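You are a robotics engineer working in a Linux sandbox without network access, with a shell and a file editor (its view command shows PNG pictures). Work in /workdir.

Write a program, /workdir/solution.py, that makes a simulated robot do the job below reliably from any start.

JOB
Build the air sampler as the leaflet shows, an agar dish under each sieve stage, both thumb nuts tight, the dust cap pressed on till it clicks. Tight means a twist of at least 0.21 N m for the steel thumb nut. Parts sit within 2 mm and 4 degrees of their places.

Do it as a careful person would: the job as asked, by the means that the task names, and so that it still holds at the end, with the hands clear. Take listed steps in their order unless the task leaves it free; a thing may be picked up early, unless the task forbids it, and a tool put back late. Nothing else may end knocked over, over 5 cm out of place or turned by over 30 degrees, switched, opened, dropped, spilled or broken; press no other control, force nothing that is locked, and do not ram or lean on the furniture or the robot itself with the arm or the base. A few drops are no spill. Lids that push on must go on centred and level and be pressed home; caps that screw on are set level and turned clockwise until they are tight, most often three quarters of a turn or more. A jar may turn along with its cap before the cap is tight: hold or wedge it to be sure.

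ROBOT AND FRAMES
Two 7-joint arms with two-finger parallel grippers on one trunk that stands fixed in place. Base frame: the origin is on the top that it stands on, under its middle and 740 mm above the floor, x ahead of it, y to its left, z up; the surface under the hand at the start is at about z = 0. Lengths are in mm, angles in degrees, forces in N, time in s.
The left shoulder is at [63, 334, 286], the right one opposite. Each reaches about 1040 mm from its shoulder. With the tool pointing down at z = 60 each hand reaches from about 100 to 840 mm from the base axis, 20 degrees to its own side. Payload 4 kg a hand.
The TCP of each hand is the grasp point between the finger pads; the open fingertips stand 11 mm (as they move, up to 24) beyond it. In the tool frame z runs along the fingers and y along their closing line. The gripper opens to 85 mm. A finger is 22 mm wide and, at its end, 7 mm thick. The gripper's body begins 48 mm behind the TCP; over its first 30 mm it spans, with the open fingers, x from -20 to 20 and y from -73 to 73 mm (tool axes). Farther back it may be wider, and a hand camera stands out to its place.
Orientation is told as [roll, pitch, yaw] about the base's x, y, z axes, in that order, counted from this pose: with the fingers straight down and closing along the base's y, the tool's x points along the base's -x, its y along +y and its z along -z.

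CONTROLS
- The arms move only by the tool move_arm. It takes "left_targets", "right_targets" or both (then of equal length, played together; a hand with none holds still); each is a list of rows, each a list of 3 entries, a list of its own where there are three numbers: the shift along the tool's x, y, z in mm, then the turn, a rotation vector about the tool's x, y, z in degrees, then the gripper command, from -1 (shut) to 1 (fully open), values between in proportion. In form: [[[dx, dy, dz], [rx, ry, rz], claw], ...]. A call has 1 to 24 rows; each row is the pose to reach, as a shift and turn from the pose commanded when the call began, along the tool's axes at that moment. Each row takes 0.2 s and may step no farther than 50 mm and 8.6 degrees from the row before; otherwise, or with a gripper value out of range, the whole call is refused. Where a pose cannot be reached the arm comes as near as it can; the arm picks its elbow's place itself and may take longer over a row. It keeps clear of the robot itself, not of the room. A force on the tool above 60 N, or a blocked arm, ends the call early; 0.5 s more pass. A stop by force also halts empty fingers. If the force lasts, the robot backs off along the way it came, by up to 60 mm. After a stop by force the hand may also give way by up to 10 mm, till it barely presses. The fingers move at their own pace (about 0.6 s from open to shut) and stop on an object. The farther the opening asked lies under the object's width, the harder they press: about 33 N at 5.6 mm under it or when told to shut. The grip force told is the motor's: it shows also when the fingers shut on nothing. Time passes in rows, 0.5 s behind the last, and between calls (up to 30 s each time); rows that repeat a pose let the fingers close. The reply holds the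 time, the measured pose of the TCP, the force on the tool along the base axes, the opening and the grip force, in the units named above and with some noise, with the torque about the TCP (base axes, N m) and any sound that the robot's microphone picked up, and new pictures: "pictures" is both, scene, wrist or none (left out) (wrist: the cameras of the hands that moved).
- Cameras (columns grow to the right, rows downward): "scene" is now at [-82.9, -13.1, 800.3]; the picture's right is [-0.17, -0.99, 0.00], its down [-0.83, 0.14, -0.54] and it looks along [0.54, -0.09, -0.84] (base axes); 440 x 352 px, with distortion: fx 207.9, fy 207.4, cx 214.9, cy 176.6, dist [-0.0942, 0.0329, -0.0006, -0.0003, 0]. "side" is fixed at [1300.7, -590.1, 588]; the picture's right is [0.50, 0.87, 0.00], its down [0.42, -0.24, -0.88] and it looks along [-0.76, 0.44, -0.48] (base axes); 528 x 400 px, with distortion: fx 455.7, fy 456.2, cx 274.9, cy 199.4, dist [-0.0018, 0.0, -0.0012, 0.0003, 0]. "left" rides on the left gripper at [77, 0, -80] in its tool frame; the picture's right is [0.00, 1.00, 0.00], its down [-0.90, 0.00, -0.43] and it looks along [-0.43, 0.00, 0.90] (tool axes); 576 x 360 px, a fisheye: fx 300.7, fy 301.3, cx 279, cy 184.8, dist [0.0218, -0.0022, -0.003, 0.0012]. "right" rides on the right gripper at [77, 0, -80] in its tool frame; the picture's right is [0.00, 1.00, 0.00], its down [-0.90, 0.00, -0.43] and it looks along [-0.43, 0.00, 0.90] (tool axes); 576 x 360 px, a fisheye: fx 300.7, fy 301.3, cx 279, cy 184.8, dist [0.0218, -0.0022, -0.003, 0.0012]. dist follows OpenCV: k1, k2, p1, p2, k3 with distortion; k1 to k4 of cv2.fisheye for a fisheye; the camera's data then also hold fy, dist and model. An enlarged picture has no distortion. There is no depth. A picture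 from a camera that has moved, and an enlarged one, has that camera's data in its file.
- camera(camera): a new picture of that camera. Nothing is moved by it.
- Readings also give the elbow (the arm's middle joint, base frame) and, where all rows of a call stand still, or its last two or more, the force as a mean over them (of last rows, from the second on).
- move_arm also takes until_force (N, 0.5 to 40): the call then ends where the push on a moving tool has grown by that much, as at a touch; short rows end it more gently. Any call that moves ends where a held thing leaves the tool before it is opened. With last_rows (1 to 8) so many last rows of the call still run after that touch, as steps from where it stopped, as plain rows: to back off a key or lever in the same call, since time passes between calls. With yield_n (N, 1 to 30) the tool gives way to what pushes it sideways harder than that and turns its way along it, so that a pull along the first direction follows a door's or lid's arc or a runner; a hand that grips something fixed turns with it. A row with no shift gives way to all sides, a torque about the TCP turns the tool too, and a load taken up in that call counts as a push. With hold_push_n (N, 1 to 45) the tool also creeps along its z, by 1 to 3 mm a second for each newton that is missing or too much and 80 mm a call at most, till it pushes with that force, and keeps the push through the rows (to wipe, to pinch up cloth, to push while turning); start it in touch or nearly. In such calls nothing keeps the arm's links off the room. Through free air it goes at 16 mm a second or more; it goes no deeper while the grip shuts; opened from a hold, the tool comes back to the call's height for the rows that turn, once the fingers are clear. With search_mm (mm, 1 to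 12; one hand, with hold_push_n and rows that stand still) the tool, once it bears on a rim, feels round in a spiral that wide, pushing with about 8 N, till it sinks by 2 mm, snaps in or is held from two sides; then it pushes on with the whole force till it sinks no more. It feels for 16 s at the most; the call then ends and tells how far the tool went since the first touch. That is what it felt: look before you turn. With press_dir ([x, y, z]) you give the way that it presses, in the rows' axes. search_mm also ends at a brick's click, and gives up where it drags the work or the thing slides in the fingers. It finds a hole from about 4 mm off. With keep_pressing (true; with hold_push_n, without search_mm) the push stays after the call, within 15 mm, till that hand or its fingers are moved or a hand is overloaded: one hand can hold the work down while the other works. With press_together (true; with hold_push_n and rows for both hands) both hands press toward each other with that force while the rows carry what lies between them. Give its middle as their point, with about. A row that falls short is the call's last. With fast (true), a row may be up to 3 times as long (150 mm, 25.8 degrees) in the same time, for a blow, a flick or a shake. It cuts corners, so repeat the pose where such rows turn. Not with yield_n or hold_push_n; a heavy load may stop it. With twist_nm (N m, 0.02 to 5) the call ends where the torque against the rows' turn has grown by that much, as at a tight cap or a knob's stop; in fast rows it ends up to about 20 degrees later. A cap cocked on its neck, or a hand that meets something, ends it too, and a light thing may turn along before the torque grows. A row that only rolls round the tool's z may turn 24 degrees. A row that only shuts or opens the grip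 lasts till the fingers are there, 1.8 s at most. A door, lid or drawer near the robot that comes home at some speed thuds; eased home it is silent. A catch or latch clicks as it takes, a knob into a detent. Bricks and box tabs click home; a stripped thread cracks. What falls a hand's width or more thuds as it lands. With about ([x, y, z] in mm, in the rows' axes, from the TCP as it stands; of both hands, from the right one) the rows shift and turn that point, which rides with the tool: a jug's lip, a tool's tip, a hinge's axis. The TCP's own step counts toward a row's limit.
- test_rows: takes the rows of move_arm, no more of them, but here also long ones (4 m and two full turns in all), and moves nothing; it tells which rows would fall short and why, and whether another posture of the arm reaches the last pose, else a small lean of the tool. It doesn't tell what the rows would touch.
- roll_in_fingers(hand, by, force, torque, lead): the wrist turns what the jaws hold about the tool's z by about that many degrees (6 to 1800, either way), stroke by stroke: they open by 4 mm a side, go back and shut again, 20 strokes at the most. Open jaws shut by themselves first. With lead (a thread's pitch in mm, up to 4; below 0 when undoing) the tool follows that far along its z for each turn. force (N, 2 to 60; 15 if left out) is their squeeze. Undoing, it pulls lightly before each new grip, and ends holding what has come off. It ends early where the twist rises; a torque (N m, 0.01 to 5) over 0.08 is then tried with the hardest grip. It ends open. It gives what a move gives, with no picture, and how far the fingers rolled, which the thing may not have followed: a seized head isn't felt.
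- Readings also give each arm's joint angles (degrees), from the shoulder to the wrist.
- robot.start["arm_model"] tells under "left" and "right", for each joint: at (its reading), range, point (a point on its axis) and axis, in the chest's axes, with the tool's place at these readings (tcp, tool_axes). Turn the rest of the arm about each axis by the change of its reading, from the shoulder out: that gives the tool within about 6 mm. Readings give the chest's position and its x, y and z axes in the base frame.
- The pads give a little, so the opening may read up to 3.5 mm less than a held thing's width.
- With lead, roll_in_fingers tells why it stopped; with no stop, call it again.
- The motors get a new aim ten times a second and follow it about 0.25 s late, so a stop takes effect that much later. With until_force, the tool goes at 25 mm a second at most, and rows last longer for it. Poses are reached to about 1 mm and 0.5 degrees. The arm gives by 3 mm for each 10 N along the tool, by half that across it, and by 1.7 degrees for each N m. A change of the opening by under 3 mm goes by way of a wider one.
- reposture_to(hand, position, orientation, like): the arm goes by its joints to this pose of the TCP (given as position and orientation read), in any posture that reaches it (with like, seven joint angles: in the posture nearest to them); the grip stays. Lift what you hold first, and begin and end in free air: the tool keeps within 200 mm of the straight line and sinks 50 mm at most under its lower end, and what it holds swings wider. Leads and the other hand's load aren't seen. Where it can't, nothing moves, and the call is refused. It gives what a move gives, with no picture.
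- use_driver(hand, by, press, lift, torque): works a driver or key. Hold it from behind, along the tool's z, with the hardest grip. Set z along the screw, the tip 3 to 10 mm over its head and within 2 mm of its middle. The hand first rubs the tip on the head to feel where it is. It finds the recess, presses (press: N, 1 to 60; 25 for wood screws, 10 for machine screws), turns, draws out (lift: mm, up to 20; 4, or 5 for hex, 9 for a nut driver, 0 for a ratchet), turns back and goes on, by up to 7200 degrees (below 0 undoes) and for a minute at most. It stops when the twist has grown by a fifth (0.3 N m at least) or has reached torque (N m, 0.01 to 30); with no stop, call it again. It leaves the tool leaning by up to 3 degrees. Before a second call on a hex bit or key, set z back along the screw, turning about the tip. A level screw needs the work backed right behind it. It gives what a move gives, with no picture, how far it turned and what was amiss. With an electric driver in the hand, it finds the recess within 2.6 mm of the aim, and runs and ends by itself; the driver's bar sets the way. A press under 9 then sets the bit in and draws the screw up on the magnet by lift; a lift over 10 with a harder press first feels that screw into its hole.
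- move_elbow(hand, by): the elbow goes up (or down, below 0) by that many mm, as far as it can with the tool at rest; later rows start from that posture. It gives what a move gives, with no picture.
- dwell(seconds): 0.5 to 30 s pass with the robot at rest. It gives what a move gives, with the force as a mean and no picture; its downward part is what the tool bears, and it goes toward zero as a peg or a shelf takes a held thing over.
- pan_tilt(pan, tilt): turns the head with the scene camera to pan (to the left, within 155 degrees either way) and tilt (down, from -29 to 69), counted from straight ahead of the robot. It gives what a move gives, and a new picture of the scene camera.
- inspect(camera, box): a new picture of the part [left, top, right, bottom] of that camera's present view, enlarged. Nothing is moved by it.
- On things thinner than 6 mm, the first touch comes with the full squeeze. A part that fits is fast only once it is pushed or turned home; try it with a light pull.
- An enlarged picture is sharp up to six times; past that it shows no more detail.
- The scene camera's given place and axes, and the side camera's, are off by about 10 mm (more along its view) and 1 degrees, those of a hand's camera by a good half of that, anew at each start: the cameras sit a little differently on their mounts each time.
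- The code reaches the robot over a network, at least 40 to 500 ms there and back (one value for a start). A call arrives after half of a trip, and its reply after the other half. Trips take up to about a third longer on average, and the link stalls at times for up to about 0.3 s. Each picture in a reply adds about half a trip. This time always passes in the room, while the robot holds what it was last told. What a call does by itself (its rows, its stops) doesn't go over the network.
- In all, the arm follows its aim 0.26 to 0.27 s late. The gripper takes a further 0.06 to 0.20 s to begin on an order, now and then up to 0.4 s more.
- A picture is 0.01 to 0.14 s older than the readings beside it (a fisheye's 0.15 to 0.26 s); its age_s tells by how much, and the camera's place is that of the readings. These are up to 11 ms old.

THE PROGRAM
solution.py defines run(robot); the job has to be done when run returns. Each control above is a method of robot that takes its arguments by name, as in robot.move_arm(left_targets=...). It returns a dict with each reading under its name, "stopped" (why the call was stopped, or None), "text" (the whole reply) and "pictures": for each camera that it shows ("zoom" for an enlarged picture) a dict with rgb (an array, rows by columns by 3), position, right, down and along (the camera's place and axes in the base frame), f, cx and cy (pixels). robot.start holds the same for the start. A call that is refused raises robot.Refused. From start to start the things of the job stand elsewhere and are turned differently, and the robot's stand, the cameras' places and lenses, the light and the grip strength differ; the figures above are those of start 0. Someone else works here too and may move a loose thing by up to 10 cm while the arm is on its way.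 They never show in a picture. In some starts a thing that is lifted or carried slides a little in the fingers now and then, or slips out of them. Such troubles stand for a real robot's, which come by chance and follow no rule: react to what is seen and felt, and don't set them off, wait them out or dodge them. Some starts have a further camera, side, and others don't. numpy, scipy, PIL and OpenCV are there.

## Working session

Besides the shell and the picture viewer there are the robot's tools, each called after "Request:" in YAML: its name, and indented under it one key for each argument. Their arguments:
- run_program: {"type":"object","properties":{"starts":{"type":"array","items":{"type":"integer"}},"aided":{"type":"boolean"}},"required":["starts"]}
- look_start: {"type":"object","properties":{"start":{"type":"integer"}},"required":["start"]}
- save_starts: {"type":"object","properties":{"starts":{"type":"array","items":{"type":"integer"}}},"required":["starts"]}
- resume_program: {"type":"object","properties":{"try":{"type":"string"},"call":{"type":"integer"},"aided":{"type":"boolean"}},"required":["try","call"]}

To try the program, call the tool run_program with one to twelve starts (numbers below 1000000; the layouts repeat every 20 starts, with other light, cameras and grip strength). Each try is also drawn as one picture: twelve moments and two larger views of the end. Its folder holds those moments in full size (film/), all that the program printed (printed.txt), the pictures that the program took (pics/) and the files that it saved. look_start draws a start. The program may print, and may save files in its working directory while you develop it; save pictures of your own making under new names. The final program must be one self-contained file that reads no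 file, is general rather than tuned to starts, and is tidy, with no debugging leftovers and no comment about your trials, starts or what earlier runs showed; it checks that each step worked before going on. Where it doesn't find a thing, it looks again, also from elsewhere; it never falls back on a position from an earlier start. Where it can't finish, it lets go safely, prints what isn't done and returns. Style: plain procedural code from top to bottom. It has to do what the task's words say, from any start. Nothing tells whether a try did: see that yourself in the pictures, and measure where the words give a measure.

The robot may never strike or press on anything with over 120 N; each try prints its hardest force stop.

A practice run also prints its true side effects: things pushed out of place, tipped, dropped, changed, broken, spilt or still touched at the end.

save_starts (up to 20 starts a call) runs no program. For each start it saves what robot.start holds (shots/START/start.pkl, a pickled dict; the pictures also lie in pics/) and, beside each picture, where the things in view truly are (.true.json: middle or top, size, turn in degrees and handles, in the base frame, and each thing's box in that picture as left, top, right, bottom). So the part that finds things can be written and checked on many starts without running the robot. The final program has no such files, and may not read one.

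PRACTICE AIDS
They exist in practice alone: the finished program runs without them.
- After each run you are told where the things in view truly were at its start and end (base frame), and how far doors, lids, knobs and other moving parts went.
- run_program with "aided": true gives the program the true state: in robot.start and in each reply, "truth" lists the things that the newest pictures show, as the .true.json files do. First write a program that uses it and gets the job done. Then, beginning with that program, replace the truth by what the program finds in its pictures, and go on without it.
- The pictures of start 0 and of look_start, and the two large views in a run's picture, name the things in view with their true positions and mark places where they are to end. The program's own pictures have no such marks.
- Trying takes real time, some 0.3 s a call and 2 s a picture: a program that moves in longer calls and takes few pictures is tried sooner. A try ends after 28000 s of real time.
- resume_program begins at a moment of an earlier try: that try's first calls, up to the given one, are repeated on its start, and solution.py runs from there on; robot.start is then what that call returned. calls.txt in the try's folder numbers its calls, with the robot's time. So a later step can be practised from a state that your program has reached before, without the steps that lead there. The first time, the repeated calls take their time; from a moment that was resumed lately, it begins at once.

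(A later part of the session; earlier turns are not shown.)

```bash
cd /workdir/dev; cat src/30_move.py
```

```text
# ---------------------------------------------------------------- moving

def note(reply):
    S.reading.update({key: value for key, value in reply.items() if key != "pictures"})
    S.clicked = S.clicked or any(sound in str(reply.get("heard")) for sound in ("snap", "click"))
    return reply


def measured(hand):
    """The TCP and the tool's axes as last read."""
    turn = Rotation.from_euler("xyz", S.reading[hand + "_orientation"], degrees=True)
    return np.array(S.reading[hand + "_position"], float), turn.as_matrix() @ TOOL_DOWN


def measured_pose(hand):
    position, axes = measured(hand)
    heading = bearing(axes[:, 1]) + 90
    lean = np.degrees(np.arctan2(axes[:, 2] @ compass(heading), -axes[2, 2]))
    return np.r_[position, heading, lean]


def take_aim_from_reading(hand):
    """After a stop the commanded pose is unknown: the measured one stands in for it."""
    S.aim[hand], S.aim_axes[hand], S.rests[hand] = measured_pose(hand), measured(hand)[1], 1


def trim_aim(hand):
    """The arm comes to rest a little beside its commanded pose, so one reading only nudges the estimate of it."""
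    S.rests[hand] = min(S.rests[hand] + 1, 5)
    position, axes = measured(hand)
    S.aim[hand][:3] += (position - S.aim[hand][:3]) / S.rests[hand]
    S.aim_axes[hand] = S.aim_axes[hand] @ rotation(turn_between(S.aim_axes[hand], axes) / S.rests[hand])


def arrived(hand):
    position, axes = measured(hand)
    return np.linalg.norm(position - S.aim[hand][:3]) < 6 and np.linalg.norm(turn_between(axes, S.aim_axes[hand])) < 4


def hold_as_placed(hand, part, place):
    position, axes = measured(hand)
    S.held[hand] = SimpleNamespace(part=part, origin=(place[:3] - position) @ axes, axes=axes.T @ place_axes(place))


def held_place(hand):
    held, (position, axes) = S.held[hand], measured(hand)
    turned = axes @ held.axes
    upright = turned[:, 2]
    return np.r_[position + axes @ held.origin, bearing(turned[:, 0]), np.degrees(np.arcsin([-upright[1], upright[0]]))]


def check_hold(hand, reply, way):
    """Should the held part have left the fingers, notes where: some rows back on the way that the hand came."""
    if S.held[hand] is None:
        return
    part, width = S.held[hand].part, reply[hand + "_gripper_width"]
    if width < 0.7 * KINDS[part.kind].width:
        way = np.array(way)[:, :3] - measured(hand)[0]
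        part.place = held_place(hand) + np.r_[way[max(np.linalg.norm(way, axis=1).argmin() - 3, 0)], 0.0, 0.0, 0.0]
        S.held[hand], S.stray = None, part
        raise Setback(f"the {part.name} has slipped out of the fingers")
    if part.kind == "stage" and width < KINDS["stage"].width - 6 and S.held[hand].origin[2] < fingertip(width) + 15:
        S.held[hand].origin[2] = fingertip(width) + 22
        raise Setback(f"the {part.name} stage has slid down and hangs by its rim")


def follow(hand, poses, opening=None, **options):
    """Plays the poses as rows. Gives the last reply; a stop leaves the remaining rows out."""
    if opening is not None:
        S.opening[hand] = float(np.clip(opening, 0, 85))
    poses, way, claw = list(poses), [S.aim[hand], *poses], S.opening[hand] / 42.5 - 1
    while True:
        rows, origin, axes = [], S.aim[hand][:3], S.aim_axes[hand]
        while poses and len(rows) < 24:
            turn = turn_between(axes, tool_axes(poses[0]))
            if np.linalg.norm(turn) > 160:
                break
            S.aim[hand] = np.array(poses.pop(0))
            rows.append([(axes.T @ (S.aim[hand][:3] - origin)).tolist(), turn.tolist(), claw])
        S.aim_axes[hand] = tool_axes(S.aim[hand])
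        reply = note(S.robot.move_arm(**{hand + "_targets": rows}, **options))
        if reply["stopped"]:
            take_aim_from_reading(hand)
        check_hold(hand, reply, way)
        if reply["stopped"] or not poses or not arrived(hand):
            return reply


def paced(curve, speed=45.0):
    """Rows along a finely sampled curve of poses, easing in and out."""
    steps = np.diff(curve, axis=0)
    effort = np.maximum(np.linalg.norm(steps[:, :3], axis=1) / speed, np.hypot(steps[:, 3], steps[:, 4]) / 7.8)
    length = np.r_[0, np.cumsum(effort + 1e-9)]
    pace = np.ones(int(np.ceil(length[-1])) + 1)
    pace[[0, -1]] = 0.5
    marks = np.cumsum(pace) / pace.sum() * length[-1]
    return np.stack([np.interp(marks, length, values) for values in curve.T], -1)


def line(start, end, speed=45.0):
    end = np.r_[end[:3], start[3] + wrap(end[3] - start[3]), end[4]]
    return paced(np.linspace(start, end, 2), speed)


def sweep(hand, poses, opening=None):
    """Plays poses that are expected to touch nothing, and comes to rest."""
    reply = follow(hand, list(poses) + [poses[-1]], opening)
    if reply["stopped"]:
        raise Setback(f"the {hand} arm was stopped: {reply['stopped']}")
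    if not arrived(hand):
        take_aim_from_reading(hand)
        raise Setback(f"the {hand} hand fell short of its goal")
    trim_aim(hand)


def glide(hand, pose, opening=None, speed=45.0):
    sweep(hand, line(S.aim[hand], pose, speed), opening)


def settle(hand, pose, within=0.5):
    """Goes to a pose exactly. The joints stick, and a dwindling circle round the pose frees them."""
    glide(hand, pose, speed=10.0)
    circle = np.c_[np.linspace(2.2, 0, 13)[:, None] * compass(np.arange(13) * 90.0), np.zeros((13, 2))]
    for _ in range(4):
        if np.linalg.norm(measured(hand)[0][:2] - pose[:2]) < within:
            break
        sweep(hand, pose + circle)


def feel_along(hand, pose, force, speed=5.0):
    """Straight to a pose, ending early at a touch. Tells whether it touched."""
    speed = max(speed, np.linalg.norm(pose[:3] - S.aim[hand][:3]) / 22)
    return bool(follow(hand, line(S.aim[hand], pose, speed), until_force=force)["stopped"])


def set_fingers(hand, opening):
    return follow(hand, [S.aim[hand]] * 3, opening)


def routes(hand, goal):
    """Ways to the goal that rise, swing about the shoulder and sink; the short, low ones first."""
    start, end = to_polar(hand, S.aim[hand]), to_polar(hand, goal)
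    floor = max(start[2], end[2])
    heights = [floor] + [z for z in (110, 150, 200, 240, 280, 330, 390) if abs(z - floor) > 15 and z > min(start[2], end[2])]
    options = []
    for height in heights:
        first, last = np.r_[start[:2], height, start[3:]], np.r_[end[:2], height, end[3:]]
        vias = [[], [np.r_[first[:3], last[3:]]], [np.r_[last[:3], first[3:]]],
                [np.r_[first[:3], 0, first[4]], np.r_[last[:3], 0, last[4]]]]
        for radius in (170, 270, 420, 560):
            vias.append([np.r_[radius, (first[1:] + last[1:]) / 2]])
            for heading in (first[3], last[3], 0.0):
                vias.append([np.r_[radius, first[1:3], heading, first[4]], np.r_[radius, last[1:3], heading, last[4]]])
        ways = [(0, [first, *via, last]) for via in vias] + [(60, [first]), (60, [last])]
        for handicap, corners in ways:
            corners = [start, *corners, end]
            legs = [paced(from_polar(hand, np.linspace(a, b, 16)))
                    for a, b in zip(corners, corners[1:]) if np.abs(a - b).max() > 1e-6]
            path = np.vstack(legs + [goal])
            options.append((len(path) + handicap + 0.04 * height + 60 * (height < floor), path))
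    return [path for _, path in sorted(options, key=lambda option: option[0])]


def plan_route(hand, goal, opening):
    """The best route with ample room, else a tight one in shorter rows, else None. Near its ends it may have less room."""
    things, held = obstacles(hand), S.held[hand]
    ends = np.array([S.aim[hand], goal])
    end_gaps = clearance(hand, ends, opening, things, held)
    for room, path in product((AMPLE_ROOM, TIGHT_ROOM), routes(hand, goal)):
        fine = np.repeat(path, 2, axis=0)[:-1]
        fine[1::2] += np.c_[np.diff(path[:, :3], axis=0), wrap(np.diff(path[:, 3:], axis=0))] / 2
        from_ends = np.linalg.norm(fine[:, None, :2] - ends[:, :2], axis=2)
        turned = np.abs(wrap(fine[:, None, 3] - ends[:, 3]))
        wanted = np.minimum(room, (end_gaps - 3 + (0.1 * from_ends + 0.2 * turned) * room / AMPLE_ROOM).min(1))
        leaving = np.linalg.norm(fine[:, :3] - ends[0, :3], axis=1) + turned[:, 0] < 20
        if (posture(hand, fine).passable | leaving).all() and all(
                (clearance(hand, fine[rows], opening, things, held) >= wanted[rows]).all()
                for rows in (slice(0, None, 6), slice(None))):
            return path if room == AMPLE_ROOM else fine
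    return None


def reposture(hand, pose):
    """Goes to a pose by the joints, with the elbow up."""
    orientation = Rotation.from_matrix(tool_axes(pose) @ TOOL_DOWN).as_euler("xyz", degrees=True)
    reply = note(S.robot.reposture_to(hand=hand, position=pose[:3].tolist(), orientation=orientation.tolist(),
                                      like=posture(hand, pose).joints.tolist()))
    S.aim[hand], S.aim_axes[hand], S.rests[hand] = np.array(pose), tool_axes(pose), 5
    if reply["stopped"]:
        take_aim_from_reading(hand)
        raise Setback(f"the {hand} arm was stopped: {reply['stopped']}")


def raise_elbow(hand, drift):
    """The arm lets its elbow drift sideways; the planning counts on it being up."""
    wanted = posture(hand, S.aim[hand]).elbow
    if np.linalg.norm(wanted - S.reading[hand + "_elbow"]) > drift:
        note(S.robot.move_elbow(hand=hand, by=float(max(wanted[2] - S.reading[hand + "_elbow"][2], 10.0))))


def take_route(hand, goal, opening=None):
    """Takes the hand to a pose round all that is known to be in the way. By the wall, the elbow is watched closely."""
    if opening is None:
        opening = S.opening[hand]
    path = plan_route(hand, goal, S.reading[hand + "_gripper_width"] if S.held[hand] else max(opening, S.opening[hand]))
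    if path is None:
        raise Blocked(f"no clear way for the {hand} hand")
    pieces, drift = (1, 110.0) if outer_side_open(hand) else (1 + len(path) // 4, 35.0)
    for piece in np.array_split(path, pieces):
        sweep(hand, piece, opening)
        raise_elbow(hand, drift)


def travel(hand, goal, opening=None):
    """Takes a route to the pose. If that has turned the upper arm right round, it is turned back high up."""
    take_route(hand, goal, opening)
    if S.held[hand] is None and abs(S.reading[hand + "_joint angles"][2]) > 100:
        high = from_polar(hand, np.array([330.0, np.clip(to_polar(hand, goal)[1], -65, 65), 420.0, 0.0, 0.0]))
        if plan_route(hand, high, S.opening[hand]) is not None:
            take_route(hand, high)
            reposture(hand, high)
            take_route(hand, goal)


def park(hand):
    if np.linalg.norm(S.aim[hand][:3] - rest_pose(hand)[:3]) > 5:
        travel(hand, rest_pose(hand))


def viewpoints(hand, target, ranges, leans=(-15, 0, 12, 25, 40, 55)):
    """Poses that have the target near the middle of the hand camera's picture."""
    grid = np.stack(np.meshgrid(np.arange(0.0, 360, 15), leans, ranges), -1).reshape(-1, 3)
    poses = np.c_[np.zeros((len(grid), 3)), grid[:, :2]]
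    slant = np.radians(grid[:, 1:2] - CAMERA_PITCH + 4)
    sight = compass(grid[:, 0]) * np.sin(slant) - UP[:3] * np.cos(slant)
    poses[:, :3] = target[:3] - grid[:, 2:] * sight - tool_axes(poses) @ CAMERA_IN_TOOL
    arm = posture(hand, poses)
    keep = arm.good & (arm.turned < 135) & (np.abs(arm.joints[:, 5]) < 100)
    return poses[keep], np.degrees(np.abs(slant[keep, 0])), grid[keep, 2]


def go_and_view(hand, target, ranges, heading=None, lean=0.0):
    """Moves to a clear viewpoint of the target: a steep one near by, or the nearest to a heading and lean."""
    poses, slants, spans = viewpoints(hand, target, ranges)
    if not len(poses):
        return False
    here = to_polar(hand, S.aim[hand])
    turns = np.array([abs(to_polar(hand, pose)[3] - here[3]) for pose in poses])
    costs = slants + 0.08 * spans + 0.1 * turns + 0.03 * np.linalg.norm(poses[:, :3] - S.aim[hand][:3], axis=1)
    if heading is not None:
        costs = np.abs(wrap(poses[:, 3] - heading)) + 0.7 * np.abs(poses[:, 4] - lean) + 0.2 * spans
    things, tries = obstacles(hand), 0
    for pose in poses[np.argsort(costs)]:
        if clearance(hand, pose[None], 85.0, things)[0] < 24:
            continue
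        try:
            travel(hand, pose, 85.0)
            return True
        except Setback:
            tries += 1
            if tries == 4:
                break
    return False
```

```bash
cd /workdir/dev; cat src/40_see.py
```

```text
# ---------------------------------------------------------------- pictures

def enlarge(camera, box):
    """A pinhole picture of a part of a camera's view."""
    picture = S.robot.inspect(camera=camera, box=[int(value) for value in box])["pictures"]["zoom"]
    left, _, right = np.linalg.svd(np.array([picture["right"], picture["down"], picture["along"]], float).T)
    return SimpleNamespace(camera=camera, rgb=np.asarray(picture["rgb"], np.float32), f=picture["f"],
                           position=np.array(picture["position"], float), axes=left @ right,
                           middle=np.array([picture["cx"], picture["cy"]]))


def zoom(hand, target, radius):
    """An enlarged picture of what lies within the radius round the target."""
    lens = S.lens[hand]
    position, axes = measured(hand)
    looking = axes @ rotation([0, -CAMERA_PITCH, 0]) @ rotation([0, 0, 90])
    raw = SimpleNamespace(camera=hand, position=position + axes @ CAMERA_IN_TOOL, axes=looking, f=1.0, middle=0.0)
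    slope = project(raw, target[:3])
    steepness = max(np.linalg.norm(slope), 1e-6)
    middle = np.array([lens["cx"], lens["cy"]]) + lens["f"] * np.arctan(steepness) * slope / steepness
    half = max(36.0, lens["f"] * np.arctan(radius / np.linalg.norm(target[:3] - raw.position)))
    size = np.array(lens["rgb"].shape[1::-1])
    low, high = np.clip(middle - half, 0, size), np.clip(middle + half, 0, size)
    if (high - low).min() < 24:
        raise Setback(f"the {hand} camera does not face its target")
    view = enlarge(hand, (*low, *high))
    view.tool, view.opening = (position, axes), S.reading[hand + "_gripper_width"]
    return view


def eye(view, mount=None):
    """The camera's place, corrected for how it sits on its mount."""
    return view.position + view.axes @ (S.mount[view.camera] if mount is None else mount)[:3]


def project(view, points, mount=None):
    """Pixels of points. A mount holds the camera's shift, its turn and its lens's error in percent."""
    mount = S.mount[view.camera] if mount is None else mount
    local = (points - eye(view, mount)) @ (view.axes @ rotation(mount[3:6]))
    slope = local[..., :2] / np.maximum(local[..., 2:], 1.0)
    steepness = np.linalg.norm(slope, axis=-1, keepdims=True) + 1e-9
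    angle = np.minimum(np.arctan(steepness) * (1 + mount[6] / 100), 1.5)
    return view.middle + view.f * slope * np.tan(angle) / steepness


def inside(view, pixels, margin=2.0):
    return ((pixels >= margin) & (pixels < np.array(view.rgb.shape[1::-1]) - 1 - margin)).all(-1)


def sample(image, pixels):
    spots = pixels.reshape(-1, pixels.shape[-2] if pixels.ndim > 1 else 1, 2).astype(np.float32)
    values = cv2.remap(image, spots, None, cv2.INTER_LINEAR, borderMode=cv2.BORDER_REPLICATE)
    return values.reshape(*pixels.shape[:-1], -1)


def pixels_per_mm(view, point):
    return view.f / ((point[:3] - view.position) @ view.axes[:, 2])


def top_view(view, image, centre, half, step):
    """The level plane through the centre as seen in the image, and which of it is in view."""
    ticks = np.arange(-half, half + step / 2, step)
    xs, ys = np.meshgrid(centre[0] + ticks[::8], centre[1] + ticks[::8])
    coarse = project(view, np.stack([xs, ys, np.full_like(xs, centre[2])], -1)).astype(np.float32)
    shrink = np.array([[0.125, 0, 0], [0, 0.125, 0]])
    pixels = cv2.warpAffine(coarse, shrink, (len(ticks),) * 2, flags=cv2.INTER_LINEAR | cv2.WARP_INVERSE_MAP,
                            borderValue=(-1e4, -1e4))
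    return cv2.remap(image, pixels, None, cv2.INTER_LINEAR, borderMode=cv2.BORDER_REPLICATE), inside(view, pixels)


def edge_field(image, faint):
    """Edges as doubled-angle vectors, of about length 1 where they are clear, whatever their sign."""
    gx, gy = (cv2.Sobel(image, cv2.CV_32F, *order, scale=0.125) for order in ((1, 0), (0, 1)))
    xx, yy, xy = (gx * gx).mean(-1), (gy * gy).mean(-1), (gx * gy).mean(-1)
    around = cv2.dilate(xx + yy, np.ones((3, 3)))
    return np.stack([xx - yy, 2 * xy], -1) / (around + faint ** 2)[..., None]


def hue_and_saturation(view, rgb):
    """With the light's colour taken out; the bench, which fills most of a picture, is bluish grey."""
    light = np.median(view.rgb[::8, ::8].reshape(-1, 3), axis=0) / BENCH_TINT
    hue, saturation = [], []
    for colour in (rgb / (light / light.max()), rgb):
        hsv = cv2.cvtColor(colour.astype(np.float32).reshape(-1, 1, 3), cv2.COLOR_RGB2HSV).reshape(rgb.shape)
        hue.append(hsv[..., 0])
        saturation.append(hsv[..., 1])
    return hue[0], np.minimum(*saturation)


# ---------------------------------------------------------------- outlines of the things

def ring(radius, z, weight=1.0, centre=(0.0, 0.0), gap=1.5):
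    """A circular edge as rows of point, tangent and weight."""
    out = compass(np.linspace(0, 360, max(int(2 * np.pi * radius / gap), 32), endpoint=False))
    return np.c_[[*centre, z] + radius * out, np.cross(UP[:3], out), np.full(len(out), weight)]


def rectangle(half_length, half_width, z, gap=2.0):
    """A level rectangle; its short sides weigh as much as its long ones."""
    corners = np.array([[1, 1, 0], [-1, 1, 0], [-1, -1, 0], [1, -1, 0]]) * [half_length, half_width, 0] + [0, 0, z]
    sides = []
    for start, end in zip(corners, np.roll(corners, -1, 0)):
        length = np.linalg.norm(end - start)
        points = np.linspace(start, end, int(length / gap))[1:-1]
        sides.append(np.c_[points, np.tile(np.r_[(end - start) / length, 2 * half_width / length], (len(points), 1))])
    return np.vstack(sides)


def outline_of(kind):
    rings = [ring(*corner) for corner in SECTIONS.get(kind, []) if corner[2]]
    if kind == "yoke":
        rings = [ring(9.0, 10.0, 0.5)] + [ring(5.0, 10.0, 0.3, (x, 0)) for x in (-ROD_OFFSET, ROD_OFFSET)]
    return np.vstack(rings + ([rectangle(*OBLONGS[kind])] if kind in OBLONGS else []))


def solid_of(kind):
    """The section as a mask with ten cells to the mm, and a free margin of 1 mm underneath."""
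    corners = np.round((np.array(SECTIONS[kind])[:, :2] + [0, 1]) * 100).astype(np.int32)
    return cv2.resize(cv2.fillPoly(np.zeros((6000, 3300), np.uint8), [corners + 5], 255), (330, 600), interpolation=cv2.INTER_AREA)


def add_toppled(kind, upright, angle, righted, least=0.42):
    """Adds the kind that a part becomes by toppling; its underside goes up on the side of its x."""
    axes, section, size = rotation([0, -angle, 0]), np.array(SECTIONS[upright]), KINDS[upright]
    corners = np.vstack([ring(radius, z)[:, :3] for radius, z, _ in section]) @ axes.T
    waist = section[section[:, 0] > section[:, 0].max() - 0.3, 1].mean() * axes[:, 2]
    origin = -np.array([waist[0], 0.0, corners[:, 2].min()])
    corners, outline = corners + origin, OUTLINES[upright]
    TOPPLED[kind] = SimpleNamespace(upright=upright, righted=righted, axes=axes, origin=origin, front=corners[:, 0].max())
    OUTLINES[kind] = np.c_[origin + outline[:, :3] @ axes.T, outline[:, 3:6] @ axes.T, outline[:, 6]]
    middle, half_length = waist[2] + origin[2], np.abs(corners[:, 0]).max() if angle < 180 else 0.0
    KINDS[kind] = Kind(size.radius, corners[:, 2].max(), 2 * section[:, 0].max(), max(middle - 11, 2.5),
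                       max(middle - 5, min(middle + 1, 10.0)), half_length, least)


OUTLINES = {kind: outline_of(kind) for kind in (*SECTIONS, *OBLONGS)}
SOLIDS = {kind: solid_of(kind) for kind in SECTIONS}
TOPPLED = {}
add_toppled("lying cone", "cone", 113, "cone")
for flat_kind, least_upturned in (("dish", 0.585), ("stage", 0.46), ("nut", 0.5), ("cap", 0.5)):
    add_toppled("lying " + flat_kind, flat_kind, 90, flat_kind)
    add_toppled("upturned " + flat_kind, flat_kind, 180, "lying " + flat_kind, least_upturned)


def upright_kind(kind):
    return TOPPLED[kind].upright if kind in TOPPLED else kind


def lies_of(kind):
    """The kinds that a part of this kind may be after a fall, the upright one first."""
    return [upright_kind(kind)] + [other for other in TOPPLED if upright_kind(other) == upright_kind(kind)]


def lying(kind):
    return kind in TOPPLED and KINDS[kind].half_length > 0


def behind_fingers(view, points):
    position, axes = view.tool
    rays = (points + np.linspace(0, 0.9, 19)[:, None, None] * (eye(view) - points) - position) @ axes
    beside = np.abs(rays[..., 1]) - view.opening / 2
    return ((np.abs(rays[..., 0]) < 13) & (beside > -1) & (beside < 18) & (rays[..., 2] < fingertip(view.opening) + 1)).any(0)


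def flanks(kind, seen_from):
    """The straight lines along which a lying part's walls turn away from the eye."""
    lie, rows = TOPPLED[kind], []
    seen_from, section = (seen_from - lie.origin) @ lie.axes, np.array(SECTIONS[lie.upright])
    for (radius, z, _), (next_radius, next_z, _) in zip(section, section[1:]):
        if z - next_z > 6:
            slope = (next_radius - radius) / (next_z - z)
            cosine = (radius + slope * (seen_from[2] - z)) / np.hypot(*seen_from[:2])
            for out in compass(bearing(seen_from) + np.array([1, -1]) * np.degrees(np.arccos(np.clip(cosine, -1, 1)))):
                ends = lie.origin + np.array([radius * out + z * UP[:3], next_radius * out + next_z * UP[:3]]) @ lie.axes.T
                along = (ends[1] - ends[0]) / np.linalg.norm(ends[1] - ends[0])
                rows += [[*point, *along, 3.0] for point in np.linspace(*ends, int((z - next_z) / 1.5))]
    return rows


def facing(view, kind, place):
    """The rows of the outline that the thing itself does not hide from the view."""
    outline, seen_from = OUTLINES[kind], (eye(view) - place[:3]) @ place_axes(place)
    if kind in OBLONGS:
        return outline
    if lying(kind):
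        outline = np.vstack([outline, flanks(kind, seen_from)])
    sight = seen_from - outline[:, :3]
    sight /= np.linalg.norm(sight, axis=1, keepdims=True)
    rays = outline[:, :3] + np.r_[0.5:8:0.5, 8:50:2][:, None, None] * sight
    if kind in TOPPLED:
        rays = (rays - TOPPLED[kind].origin) @ TOPPLED[kind].axes
    cells = 10 * np.stack([np.hypot(rays[..., 0], rays[..., 1]), rays[..., 2] + 1], -1)
    return outline[(sample(SOLIDS[upright_kind(kind)], cells) < 190).all((0, 2))]


def outline_in(view, kind, place):
    """The outline as the view shows it: points in the thing's frame, pixels, normals, weights and the share in view."""
    outline = facing(view, kind, place)
    points = placed(outline[:, :3], place)
    pixels = project(view, points)
    along = project(view, placed(outline[:, :3] + 0.1 * outline[:, 3:6], place)) - pixels
    normals = along[:, ::-1] * [1, -1] / (np.linalg.norm(along, axis=1, keepdims=True) + 1e-9)
    shown = inside(view, pixels) & ~behind_fingers(view, points)
    return SimpleNamespace(points=outline[shown, :3], pixels=pixels[shown], normals=normals[shown],
                           weights=outline[shown, 6], share=outline[shown, 6].sum() / max(outline[:, 6].sum(), 1))


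def agreement(view, seen, pixels, scale):
    """How well the picture's edges at these pixels run along the outline's, point by point."""
    blur = 0.6 if scale < 3 else 0.9
    fields = view.__dict__.setdefault("edges", {})
    if blur not in fields:
        fields[blur] = edge_field(cv2.GaussianBlur(view.rgb, (0, 0), blur), FAINT_EDGE / (0.4 + blur))
    x, y = seen.normals.T
    return (sample(fields[blur], pixels) * np.c_[x * x - y * y, 2 * x * y]).sum(-1)


def support(view, kind, place):
    """How well the picture's edges bear out a thing at a place, from 0 to about 1."""
    seen, scale = outline_in(view, kind, place), pixels_per_mm(view, place)
    if seen.share < 0.5:
        return 0.0
    slack = np.array([-1, 0, 1])[:, None, None] * max(0.2 * scale, 1.0)
    return np.average(agreement(view, seen, seen.pixels + slack * seen.normals, scale).max(0), weights=seen.weights) * np.sqrt(seen.share)


def best_of(view, kind, place, changes):
    """Tries all these changes of the place, and gives the place that the picture's edges bear out best."""
    seen = outline_in(view, kind, place)
    if seen.share < 0.3:
        return place
    pick = slice(None, None, 1 + len(seen.points) // 300)
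    seen = SimpleNamespace(**{name: getattr(seen, name)[pick] for name in ("points", "pixels", "normals", "weights")})
    slopes = np.array([project(view, placed(seen.points, place + step)) - seen.pixels for step in np.eye(6)], np.float32)
    scores = [agreement(view, seen, seen.pixels + np.tensordot(batch, slopes, 1), pixels_per_mm(view, place)) @ seen.weights
              for batch in np.array_split(changes.astype(np.float32), 1 + len(changes) // 2000)]
    return place + changes[np.argmax(np.concatenate(scores))]


def changes_along(*ways):
    """All combinations of steps along the ways, each given as a direction, a reach and a step."""
    ticks = np.meshgrid(*[np.arange(-round(reach / step), round(reach / step) + 1) * step for _, reach, step in ways])
    return np.stack(ticks, -1).reshape(-1, len(ways)) @ np.array([direction for direction, _, _ in ways])


def edge_matches(view, kind, place, window):
    """For the outline's points, the nearest clear edge within the window (mm) along their normals."""
    seen, scale = outline_in(view, kind, place), pixels_per_mm(view, place)
    seen.view, normals = view, seen.normals
    if len(normals) < 8:
        return seen
    offsets = np.arange(-8, 9) * max(window * scale, 2.0) / 7
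    smooth = cv2.GaussianBlur(view.rgb, (0, 0), max(0.6, 0.1 * scale))
    spots = seen.pixels[:, None] + offsets[:, None] * normals[:, None]
    aside = 0.25 * scale * (normals[:, ::-1] * [1, -1])[:, None]
    rise = sum(sample(smooth, spots + step * aside + 0.5 * normals[:, None])
               - sample(smooth, spots + step * aside - 0.5 * normals[:, None]) for step in (-1, 0, 1)) / 3
    strength = np.sqrt((rise ** 2).mean(-1)) * scale
    before, middle, after = strength[:, :-2], strength[:, 1:-1], strength[:, 2:]
    merit = (middle > before) * (middle >= after) * np.sqrt(middle) * np.exp(-1.5 * (offsets[1:-1] / offsets[-2]) ** 2)
    rows, best = np.arange(len(normals)), merit.argmax(1)
    before, middle, after = before[rows, best], middle[rows, best], after[rows, best]
    shift = offsets[best + 1] + 0.5 * (offsets[1] - offsets[0]) * (after - before) / np.maximum(2 * middle - before - after, 1e-6)
    seen.pixels = seen.pixels + (merit[rows, best] > 0)[:, None] * shift[:, None] * normals
    seen.weights = (merit[rows, best] > 0) * np.sqrt(seen.weights) * middle / np.hypot(middle, 4 * FAINT_EDGE) / scale
    return seen


def misfit(match, place, mount=None):
    """How far the outline lies from its matched edges, in mm, eased for strays and scaled for least squares."""
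    gaps = ((project(match.view, placed(match.points, place), mount) - match.pixels) * match.normals).sum(1)
    gaps = gaps * match.weights / EDGE_ERROR
    return np.sign(gaps) * np.sqrt(np.log1p(gaps ** 2) * 40 / max(len(gaps), 40))


def refine(views, kind, place, spread, windows):
    """The place that best fits the edges in the views. The spread tells how far each figure may stray."""
    expected, spread = place, np.array(spread, float)
    free = spread > 0
    place = np.array(place, float)
    for window in windows:
        matches = [edge_matches(view, kind, place, window) for view in views]

        def residuals(values):
            place[free] = values
            return np.concatenate([misfit(match, place) for match in matches] + [(values - expected[free]) / spread[free]])

        place[free] = least_squares(residuals, place[free], method="lm", max_nfev=80).x
    return place


def towards_eye(view, place):
    """The change of a place that raises it by 1 mm and leaves it where it is in the picture."""
    sight = eye(view) - place[:3]
    return np.r_[sight / sight[2], 0.0, 0.0, 0.0]


def tipping(kind, axis):
    """The change of a place that tips it by one degree about a level axis through its top."""
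    return np.r_[np.cross(KINDS[kind].height * UP[:3], np.radians(axis)), 0.0, axis[:2]]


def fit(view, kind, place, reach, rise=0.0, turn=0.0, tip=None):
    """The place of a thing that may be off by so much sideways, in height, in yaw, and tipped as given."""
    scale = pixels_per_mm(view, place)
    step, size = max(0.25, 1.0 / scale), np.abs(OUTLINES[kind][:, :2]).max()
    depth_step = 1.5 * step * (eye(view)[2] - place[2]) / size
    for share, coarseness in ((1.0, 1.4), (0.2, 1.0)):
        ways = [(ALONG_X, max(share * reach, 3 * step), coarseness * step), (ALONG_Y, max(share * reach, 3 * step), coarseness * step)]
        if rise:
            ways.append((towards_eye(view, place), max(share * rise, depth_step / 2), coarseness * depth_step / 2))
        if turn:
            ways.append((ABOUT_Z, share * turn, np.degrees(coarseness * step / size)))
        if tip is not None:
            ways.append((tip, 15.0 * share, np.degrees(2 * coarseness * step / size)))
        place = best_of(view, kind, place, changes_along(*ways))
    spread = np.array([1.0, 1.0, 2.0 * (rise > 0), 1.0 * (turn > 0)] + [2.0 * (tip is not None)] * 2)
    return refine([view], kind, place, spread * max(1.0, 6 / scale), (1.8 * step, 1.4 * step))


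def fit_freely(view, other, kind, place):
    """The place of a thing that may be tipped any way: the other view tells how far it is from the first."""
    step, size = max(0.4, 1.0 / pixels_per_mm(view, place)), np.abs(OUTLINES[kind][:, :2]).max()
    spread = (2, 2, 4, 2.0 * (KINDS[kind].half_length > 0), 5, 5)
    for reach, rise, tip in ((1.6, 16, 16), (0.8, 4, 6)):
        sideways = [(ALONG_X, reach, step), (ALONG_Y, reach, step)]
        tips = [(tipping(kind, axis), tip, np.degrees(1.5 * reach / size)) for axis in np.eye(3)[:2]]
        place = best_of(view, kind, place, changes_along(*sideways, *tips))
        place = best_of(other, kind, place, changes_along(*sideways, (towards_eye(view, place), rise, 1.0)))
        place = refine([view, other], kind, place, spread, (3 * step, 1.5 * step))
    return place


# ---------------------------------------------------------------- finding things

def peaks_of(total, step, half, least):
    """The peaks of a top view within reach of its middle, the highest first: row, column and offset of each."""
    peaks = np.argwhere((total == cv2.dilate(total, np.ones((int(15 / step),) * 2))) & (total > least))
    peaks = peaks[np.argsort(-total[tuple(peaks.T)])]
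    offsets = np.c_[(peaks[:, ::-1] - (len(total) - 1) / 2) * step, np.zeros(len(peaks))]
    return [(*peak, offset) for peak, offset in zip(peaks, offsets) if np.abs(offset).max() <= half]


def odd_spots(view, kind, centre, half):
    """Where something of about this kind's size stands out from the bench, away from all that is known."""
    step, radius, things = 2.0, KINDS[kind].radius, obstacles(view.camera, [S.stray])
    image, seen = top_view(view, view.rgb, centre + radius * UP[:3], 8 * step * np.ceil((half + 60) / step / 8), step)
    odd = np.linalg.norm(image - cv2.medianBlur(image.astype(np.uint8), 75), axis=-1)
    odd = cv2.GaussianBlur(np.minimum(odd, 40) * seen, (0, 0), 0.5 * radius / step)
    for _, _, offset in peaks_of(odd, step, half, 14):
        middle = centre + offset + radius * UP[:3]
        ray = middle + np.arange(-radius, 200, 4)[:, None] * towards_eye(view, middle)[:3]
        if distances(ray, things).min() > 3 and not behind_fingers(view, middle[None])[0]:
            yield centre + offset


def lying_at(view, kind, spot):
    """The place near the spot that suits a lying part best, sought in a coarse picture."""
    radius = KINDS[kind].radius
    factor = min(28 / radius / pixels_per_mm(view, spot), 1.0)
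    coarse = SimpleNamespace(**vars(view))
    coarse.rgb = cv2.resize(view.rgb, None, fx=factor, fy=factor, interpolation=cv2.INTER_AREA)
    coarse.f, coarse.middle, coarse.edges = factor * view.f, factor * (view.middle + 0.5) - 0.5, {}
    changes = changes_along(*[(way, 0.7 * max(radius, KINDS[kind].half_length), radius / 20) for way in (ALONG_X, ALONG_Y)])
    places = [best_of(coarse, kind, place_at(*spot, yaw), changes) for yaw in np.arange(0, 360, 7.5)]
    places = [fit(view, kind, place, 2.0, turn=6.0) for place in sorted(places, key=lambda place: -support(coarse, kind, place))[:4]]
    return max(places, key=lambda place: support(view, kind, place))


def likely_places(view, kind, centre, half, count):
    """The places near the centre where the edges on the thing's top fit best, by trying them all."""
    if lying(kind):
        return [lying_at(view, kind, spot) for spot in islice(odd_spots(view, kind, centre[:3], half), 3)]
    oblong = kind in OBLONGS
    outline = rectangle(*OBLONGS[kind], 1.0) if oblong else np.vstack([ring(*circle, gap=0.5) for circle in TOP_RINGS[kind]])
    step = max(1.5, half / 150) if oblong else max(0.5, half / 320)
    reach = int(np.linalg.norm(outline[:, :2], axis=1).max() / step) + 3
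    size = 8 * step * np.ceil((half + (110 if oblong else 30)) / step / 8)
    fields = view.__dict__.setdefault("planes", {})
    for z in np.unique(outline[:, 2].round()):
        if (z, size, *centre[:3]) not in fields:
            smooth = cv2.GaussianBlur(view.rgb, (0, 0), max(0.3, 0.5 * step * pixels_per_mm(view, centre)))
            image, seen = top_view(view, smooth, centre[:3] + [0, 0, z], size, step)
            fields[z, size, *centre[:3]] = edge_field(image, FAINT_EDGE * min(step, 1.0)) * seen[..., None]
    yaws, totals = np.arange(0, 180, 2.5) if oblong else [0.0], []
    for yaw in yaws:
        turned, total = rotation([0, 0, yaw]), 0.0
        cells = np.round(outline[:, :3] @ turned.T / step).astype(int) + reach
        doubled = 2 * np.radians(bearing(outline[:, 3:6]) + yaw + 90)
        for z in np.unique(outline[:, 2].round()):
            level = outline[:, 2].round() == z
            for layer, wave in enumerate((np.cos, np.sin)):
                kernel = np.zeros((2 * reach + 1,) * 2)
                np.add.at(kernel, (cells[level, 1], cells[level, 0]), (wave(doubled) * outline[:, 6])[level] / outline[:, 6].sum())
                total = total + cv2.filter2D(fields[z, size, *centre[:3]][..., layer], -1, kernel)
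        totals.append(cv2.GaussianBlur(total, (0, 0), 0.7))
    total, best = np.max(totals, 0), np.argmax(totals, 0)
    return [place_at(*(centre[:3] + offset), yaws[best[i, j]]) for i, j, offset in peaks_of(total, step, half, 0.1)[:count]]


def colour_at(view, place, radius, z):
    """The median colour on a circle round the thing's axis."""
    return np.median(sample(view.rgb, project(view, placed(ring(radius, z)[:, :3], place))), axis=0)


def richest_tint(view, place, radii, z):
    """The hue and saturation of the most coloured quarter of these circles, which glare has bleached least."""
    colours = sample(view.rgb, project(view, placed(np.vstack([ring(radius, z)[:, :3] for radius in radii]), place)))
    saturation = hue_and_saturation(view, colours)[1]
    return hue_and_saturation(view, np.median(colours[saturation >= np.percentile(saturation, 75)], axis=0))


def stage_name(hue, richness):
    name = min(STAGE_HUES, key=lambda colour: abs(wrap(hue - STAGE_HUES[colour])))
    return name if richness > (0.3 if name == "blue" else 0.16) else None


def name_of_toppled(view, kind, place):
    upright, size = upright_kind(kind), KINDS[kind]
    hue, richness = richest_tint(view, place, np.array([0.2, 0.4, 0.6]) * size.radius, size.height / 2)
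    if upright == "stage":
        return stage_name(hue, richness)
    if upright == "dish":
        suits = 15 < hue < 75 and richness > 0.1 and (richness < 0.45 or lying(kind))
    else:
        suits = hue_and_saturation(view, colour_at(view, place, 0.75 * size.radius, 0.7 * size.height))[1] < 0.3
    return upright if suits else None


def name_by_looks(view, kind, place):
    """The name of the thing, if its colours suit the kind."""
    if kind in TOPPLED:
        return name_of_toppled(view, kind, place)
    radius, z = {"stage": (20.7, 26), "dish": (11, 10), "cone": (22, 20), "yoke": (13, 10), "nut": (9, 15), "cap": (8, 16)}[kind]
    face, bench = colour_at(view, place, radius, z), np.median(view.rgb[::8, ::8])
    saturation = hue_and_saturation(view, face)[1]
    coloured = saturation > 0.22 or face.max() > 240
    if kind == "stage":
        return stage_name(*richest_tint(view, place, (18, 19.5, 21, 22.5, 24), 23)) if coloured else None
    if kind == "dish":
        hue, richness = richest_tint(view, place, (8, 11, 13.5, 15.5), 10)
        rim_hue, rim_saturation = hue_and_saturation(view, colour_at(view, place, 22, 13))
        rimmed = place[2] == 0 and abs(wrap(rim_hue - 30)) < 50 and rim_saturation > 0.5 * saturation
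        suits = coloured and richness > 0.1 and 20 < hue < 75 and not rimmed
    elif kind == "yoke":
        suits = face.mean() < 0.75 * bench
    elif kind == "cap":
        suits = saturation < 0.15 and min(face.mean(), colour_at(view, place, 2, z).mean()) > min(1.1 * bench, 245)
    else:
        suits = max(saturation, hue_and_saturation(view, colour_at(view, place, *TOP_RINGS[kind][0]))[1]) < 0.3
    return kind if suits else None


def sightings(view, kind, centre, half, count=8):
    """The things of one kind that the view shows near the centre."""
    found = []
    for place in likely_places(view, kind, centre, half, count):
        name = name_by_looks(view, kind, place)
        if name is not None:
            if kind in OBLONGS:
                place = refine([view], kind, place, (2, 2, 0, 2, 0, 0), (2.5, 1.5))
            found.append(SimpleNamespace(kind=kind, name=name, place=place, view=view, score=support(view, kind, place)))
    return found


def leaflet_in(view):
    """How well the leaflet's coloured drawings fit the view at best, and the middle of its lower edge there."""
    step, half, slope = 6.0, 1056.0, np.radians(LEAFLET_SLOPE)
    hue, saturation = hue_and_saturation(view, view.rgb)
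    paper = np.clip(5 * (view.rgb[..., 0] / np.percentile(view.rgb[..., 0], 35) - 1.25), 0, 1) * (saturation < 0.25)
    layers = []
    for colour, _, up in LEAFLET_SPOTS:
        ink = np.exp(-(wrap(hue - STAGE_HUES[colour]) / (25 if colour in COLOURS[:2] else 14)) ** 2)
        ink = ink * np.clip(5 * saturation - 1.2, 0, 1)
        image, seen = top_view(view, np.dstack([ink, paper]).astype(np.float32), UP[:3] * up * np.sin(slope), half, step)
        ink, around = (cv2.GaussianBlur(image[..., i] * seen, (0, 0), blur / step) for i, blur in enumerate((12, 25)))
        layers.append(np.sqrt(np.minimum(ink, 0.4)) * np.minimum(3 * around, 1))
    best = (0.0, None)
    for yaw in np.arange(0, 360, 2.5):
        total = 0.0
        for layer, (_, along, up) in zip(layers, LEAFLET_SPOTS):
            dx, dy, _ = (along * compass(yaw) + up * np.cos(slope) * compass(yaw + 90)) / step
            total = total + cv2.warpAffine(layer, np.array([[1, 0, -dx], [0, 1, -dy]]), layer.shape) / len(layers)
        _, score, _, (i, j) = cv2.minMaxLoc(total)
        if score > best[0]:
            best = (score, place_at(i * step - half, j * step - half, yaw=yaw))
    return best
```

```bash
cd /workdir/dev; cat src/50_stock.py
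```

```text
# ---------------------------------------------------------------- taking stock

def use(hand):
    """Gets the other arm out of this one's way."""
    for other in HANDS:
        if other != hand:
            park(other)


def hidden(view, point, things):
    sight = eye(view) - point
    ray = point + np.arange(2.0, min(np.linalg.norm(sight) - 60, 300), 4.0)[:, None] * sight / np.linalg.norm(sight)
    return distances(ray, np.array(things)).min() < 0


def top_of(thing):
    return placed(UP[:3] * KINDS[thing.kind].height, thing.place)


def loose_parts():
    return [part for part in S.parts if not part.fitted]


def on_bench(part):
    return part.place[2] == 0


def standing(part):
    return on_bench(part) and part.kind not in TOPPLED


def doubtful(part):
    return part.score < KINDS[part.kind].least + 0.08


def overlap(one, other):
    """Whether two things would stand in one another."""
    return any(distances(top_of(a)[None] * [1, 1, 0], np.array(part_obstacles(b))).min() < 0.6 * KINDS[a.kind].radius
               for a, b in ((one, other), (other, one)))


def kinds_sought():
    """A part is sought upturned once one of its kind has fallen, and lying only while that one is missing."""
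    return [kind for kind in KINDS if kind not in TOPPLED or any(
        upright_kind(part.kind) == upright_kind(kind) and (part.name in missing() or not lying(kind)) for part in S.fallen)]


def parts_in(view, centre, half):
    """The parts that the view shows on the bench; of two claims on one spot the stronger stands."""
    fixed = obstacles(view.camera, loose_parts())
    claims = [seen for kind in kinds_sought() for seen in sightings(view, kind, centre, half, 3 if kind == "yoke" else 7)
              if seen.score > KINDS[kind].least and not hidden(view, top_of(seen), fixed)
              and distances(top_of(seen)[None], fixed).min() > 0.3 * KINDS[kind].radius]
    kept = []
    for seen in sorted(claims, key=lambda claim: KINDS[claim.kind].least - claim.score):
        if not any(overlap(seen, other) or hidden(view, top_of(seen), part_obstacles(other))
                   or hidden(view, top_of(other), part_obstacles(seen)) for other in kept):
            kept.append(seen)
    return kept


def take_stock(hand, centre, radius):
    """Takes a picture round the centre and brings the list of loose parts up to date with it.

    Only a close picture can tell that a part is gone, or overrule a clearer sighting.
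    """
    centre = np.r_[centre[:2], 0.0]
    view = zoom(hand, centre, radius)
    close, unseen = radius < 160, loose_parts()
    for seen in parts_in(view, centre, radius):
        rivals = [part for part in loose_parts() if overlap(part, seen)]
        unseen = [part for part in unseen if not overlap(part, seen)]
        if close or all(part.score < seen.score for part in rivals):
            for part in rivals:
                forget(part)
            part = next((part for part in rivals if part.name == seen.name), SimpleNamespace(fitted=False, failures=0))
            part.kind, part.name, part.place, part.score = seen.kind, seen.name, seen.place, seen.score
            S.parts.append(part)
            if not doubtful(part):
                S.bench.append(part.place[:2])
    for part in unseen if close else []:
        top = top_of(part)
        in_view = (np.abs(top - centre)[:2].max() < radius - 5 and inside(view, project(view, top), 50)
                   and not behind_fingers(view, top[None])[0] and not hidden(view, top, obstacles(hand, [part])))
        if in_view and support(view, part.kind, part.place) < 0.7 * KINDS[part.kind].least:
            forget(part)


def known(part):
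    return any(other is part for other in S.parts)


def forget(part):
    S.parts = [other for other in S.parts if other is not part]


def lose_track(part):
    """Has the next recovery look for the part round where it was last."""
    forget(part)
    S.stray = part


def missing():
    names = [part.name for part in S.parts + [held.part for held in S.held.values() if held]]
    return [name for name in sorted(set(STEPS)) if names.count(name) < STEPS.count(name)]


def bench_spots(hand, around, shift=0.0):
    """The middles of the pictures that cover this hand's side of the bench, the nearest first."""
    spots = [np.array([x + shift, SIDE[hand] * (y + shift), 0.0]) for x in (40, 360, 680, 980) for y in (90, 400)]
    return sorted(spots, key=lambda spot: np.linalg.norm(spot[:2] - around[:2]))


def find_leaflet():
    height, width = np.shape(S.lens["scene"]["rgb"])[:2]
    best = (0.0, None)
    for pan, tilt in ((0, 69), (0, 45), (50, 60), (-50, 60), (140, 69), (-140, 69)):
        note(S.robot.pan_tilt(pan=pan, tilt=tilt))
        best = max(best, leaflet_in(enlarge("scene", (0, 0, width, height))), key=lambda found: found[0])
        if best[0] > 0.25:
            break
    if best[0] < 0.15:
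        raise Setback("the leaflet is nowhere to be seen")
    S.leaflet = best[1]


def look_closer_at_leaflet(hand):
    middle = S.leaflet[:3] + 80 * compass(S.leaflet[3] + 90) + 160 * UP[:3]
    if np.linalg.norm(middle - S.base[:3]) < 420 and middle[0] > 0 and go_and_view(hand, middle, (380, 460)):
        score, place = leaflet_in(zoom(hand, middle, 260))
        if score > 0.25 and np.linalg.norm(place[:2] - S.leaflet[:2]) < 60:
            S.leaflet = place


def base_in(view, centre, half):
    """The base's place as this view alone tells it, or None."""
    def fitted_base(place):
        changes = changes_along((ALONG_X, 7, 1), (ALONG_Y, 7, 1), (towards_eye(view, place), 24, 3), (ABOUT_Z, 1.5, 0.75))
        return refine([view], "base", best_of(view, "base", place, changes), (3, 3, 8, 1, 1, 1), (2.5, 1.5, 1.0))

    for place in likely_places(view, "base", centre, half, 3):
        if not hidden(view, place[:3], leaflet_obstacles()):
            place = fitted_base(fitted_base(place))
            if support(view, "base", place) > 0.63:
                return place
    return None


def find_base():
    for shift in (0.0, -150.0):
        for hand in reversed(HANDS):
            use(hand)
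            for spot in bench_spots(hand, np.array([380.0, 0.0]), shift):
                if go_and_view(hand, spot, (480, 600, 720)):
                    place = base_in(zoom(hand, spot, 300), spot, 300)
                    if place is not None:
                        S.base = place_at(*place[:2], yaw=place[3])
                        return
    raise Setback("the sampler's base is nowhere to be seen")


def adjust_camera(hand, matches):
    """Solves for the camera's mount and the base's place from the edges matched in several views."""
    expected = np.r_[np.zeros(7), S.base[:2], 0.0, S.base[3]]
    spread = np.array([8, 8, 8, 1, 1, 1, 0.3, 30, 30, 0.05, 5])

    def residuals(values):
        gaps = [misfit(match, place_at(*values[7:]), values[:7]) for match in matches]
        return np.concatenate(gaps + [(values - expected) / spread])

    def rough(values):
        return np.sign(residuals(values)) * np.sqrt(np.expm1(np.minimum(residuals(values) ** 2, 50)))

    values = np.r_[S.mount[hand], S.base[:4]]
    for function in (rough, residuals):
        values = least_squares(function, values, x_scale=spread, max_nfev=40).x
    S.mount[hand], S.base = values[:7], place_at(*values[7:])


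def calibrate(hand):
    """Finds how the hand's camera sits on its mount, by looking at the base from several sides."""
    outward, views, matches = bearing(S.base[:3] - SHOULDER[hand]), [], []
    for turn, lean, aside, span in ((-115, 0, 0, 330), (-40, 25, 120, 400), (-40, 25, -120, 400),
                                    (20, 0, 0, 330), (50, 40, 0, 400), (115, 0, 0, 330)):
        target = S.base[:3] + aside * compass(outward + turn + 90)
        if go_and_view(hand, target, (span, span + 70, span + 140), outward + turn, lean):
            view = zoom(hand, S.base, 135)
            place = base_in(view, S.base, 35)
            if place is not None:
                place[3] = S.base[3] + wrap(2 * (place[3] - S.base[3])) / 2
                views.append(view)
                matches.append(edge_matches(view, "base", place, 1.0))
    if len(views) < 4:
        raise Setback(f"the {hand} camera does not see the base from enough sides")
    adjust_camera(hand, matches)
    for window in (2.5, 1.2):
        S.calibration[hand] = [edge_matches(view, "base", S.base, window) for view in views]
        adjust_camera(hand, S.calibration[hand])


def calibrate_close_up(hand):
    """Adds views of the base's ring from where the parts will be held."""
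    matches = S.calibration[hand]
    for heading in building_headings(hand)[::-1]:
        travel(hand, np.r_[S.base[:2], 72.0, heading, 0.0], 66.0)
        view = zoom(hand, S.base[:3] + (SEAT_Z + SPIGOT) * UP[:3], 42)
        place = fit(view, "seat", S.base, 5.0, 6.0)
        if support(view, "seat", place) > 0.4:
            matches.append(edge_matches(view, "seat", place, 0.4))
    adjust_camera(hand, matches)


def search(hand, shift=0.0):
    """Looks over the hand's side of the bench until no part is missing."""
    use(hand)
    if hand not in S.calibration:
        base = S.base
        try:
            calibrate(hand)
        finally:
            S.base = base
    for spot in bench_spots(hand, S.base, shift):
        if missing() and go_and_view(hand, spot, (450, 560, 700)):
            take_stock(hand, spot, 290)


def search_everywhere(name=None):
    """Searches with both hands, and again from elsewhere, until the named part (or every part) is known."""
    rounds = product((0.0, -160.0, 80.0), sorted(HANDS, key=lambda hand: hand != S.builder))
    for shift, hand in sorted(rounds, key=lambda turn: not outer_side_open(turn[1])):
        if missing() if name is None else name in missing():
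            try:
                search(hand, shift)
            except Setback as setback:
                print(setback)


def search_near(hand, place):
    """Looks for a missing part round the place where it was last, closely at first."""
    spot = np.r_[place[:2], 0.0]
    for radius, ranges in ((150, (260, 320, 380)), (290, (450, 560, 700))):
        if missing() and go_and_view(hand, spot, ranges):
            take_stock(hand, spot, radius)


def fallen_in(views, part, kind):
    """How well two views show a fallen part as this kind, and where: flat on the bench, or resting on something."""
    size, things = KINDS[kind], obstacles(views[0].camera, [part])
    twins = [other.place for other in S.parts if other.name == part.name]

    def plausible(view, place):
        rim = placed(np.array([0.0, 0.7 * size.radius, size.height]), place)
        under, top = distances(np.array([place[:3], rim]), things).min(1)
        borne = place[2] == 0 or place[2] > -2 and under < max(size.radius, size.half_length) + 6
        new = all(np.linalg.norm(place[:3] - twin[:3]) > 18 for twin in twins)
        return borne and top > -2 and new and name_by_looks(view, kind, place) == part.name

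    found = [(0.0, None)]
    for view, other in (views, views[::-1]):
        claims = [place for z in np.arange(0.0, 1 if lying(kind) else part.place[2] + 8, 8)
                  for place in likely_places(view, kind, np.r_[part.place[:2], z], 80.0, 3) if plausible(view, place)]
        for claim in sorted(claims, key=lambda place: -support(view, kind, place))[:4]:
            if claim[2] == 0:
                flat = [fit(either, kind, claim, 2.0, turn=2.0 * (size.half_length > 0)) for either in views]
                found.append((np.mean([support(either, kind, place) for either, place in zip(views, flat)]), np.mean(flat, 0)))
            if not lying(kind):
                place = fit_freely(view, other, kind, claim)
                found.append((plausible(view, place) * np.mean([support(either, kind, place) for either in views]) - 0.02, place))
    score, place = max(found, key=lambda claim: claim[0])
    return SimpleNamespace(kind=kind, place=place, score=score, margin=score - size.least)


def find_stray():
    """Looks from two sides for the part that has fallen: right under where it was, lower down, then farther afield."""
    part = S.stray
    S.fallen.append(part)
    hand = min(S.calibration, key=lambda hand: np.linalg.norm(S.aim[hand][:3] - part.place[:3]))
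    outward, size = bearing(part.place[:3] - SHOULDER[hand]), max(KINDS[part.kind].half_length, 30.0)
    use(hand)
    for z in sorted({max(part.place[2] - 25, 0.0), 0.0}, reverse=True):
        spot = np.r_[part.place[:2], z]
        views = [zoom(hand, spot, 70 + size) for turn in (-65, 65)
                 if go_and_view(hand, spot, (240, 290, 350), outward + turn)]
        if len(views) < 2:
            continue
        seen = max((fallen_in(views, part, kind) for kind in lies_of(part.kind)), key=lambda claim: claim.margin)
        if seen.margin > 0.03:
            flat = seen.place[2] < 2.5 and np.hypot(*seen.place[4:]) < 4
            part.kind, part.place = seen.kind, place_at(*seen.place[:2], yaw=seen.place[3]) if flat else seen.place
            S.parts, S.stray = S.parts + [part], None
            return
    S.stray = None
    search_near(hand, part.place)
```

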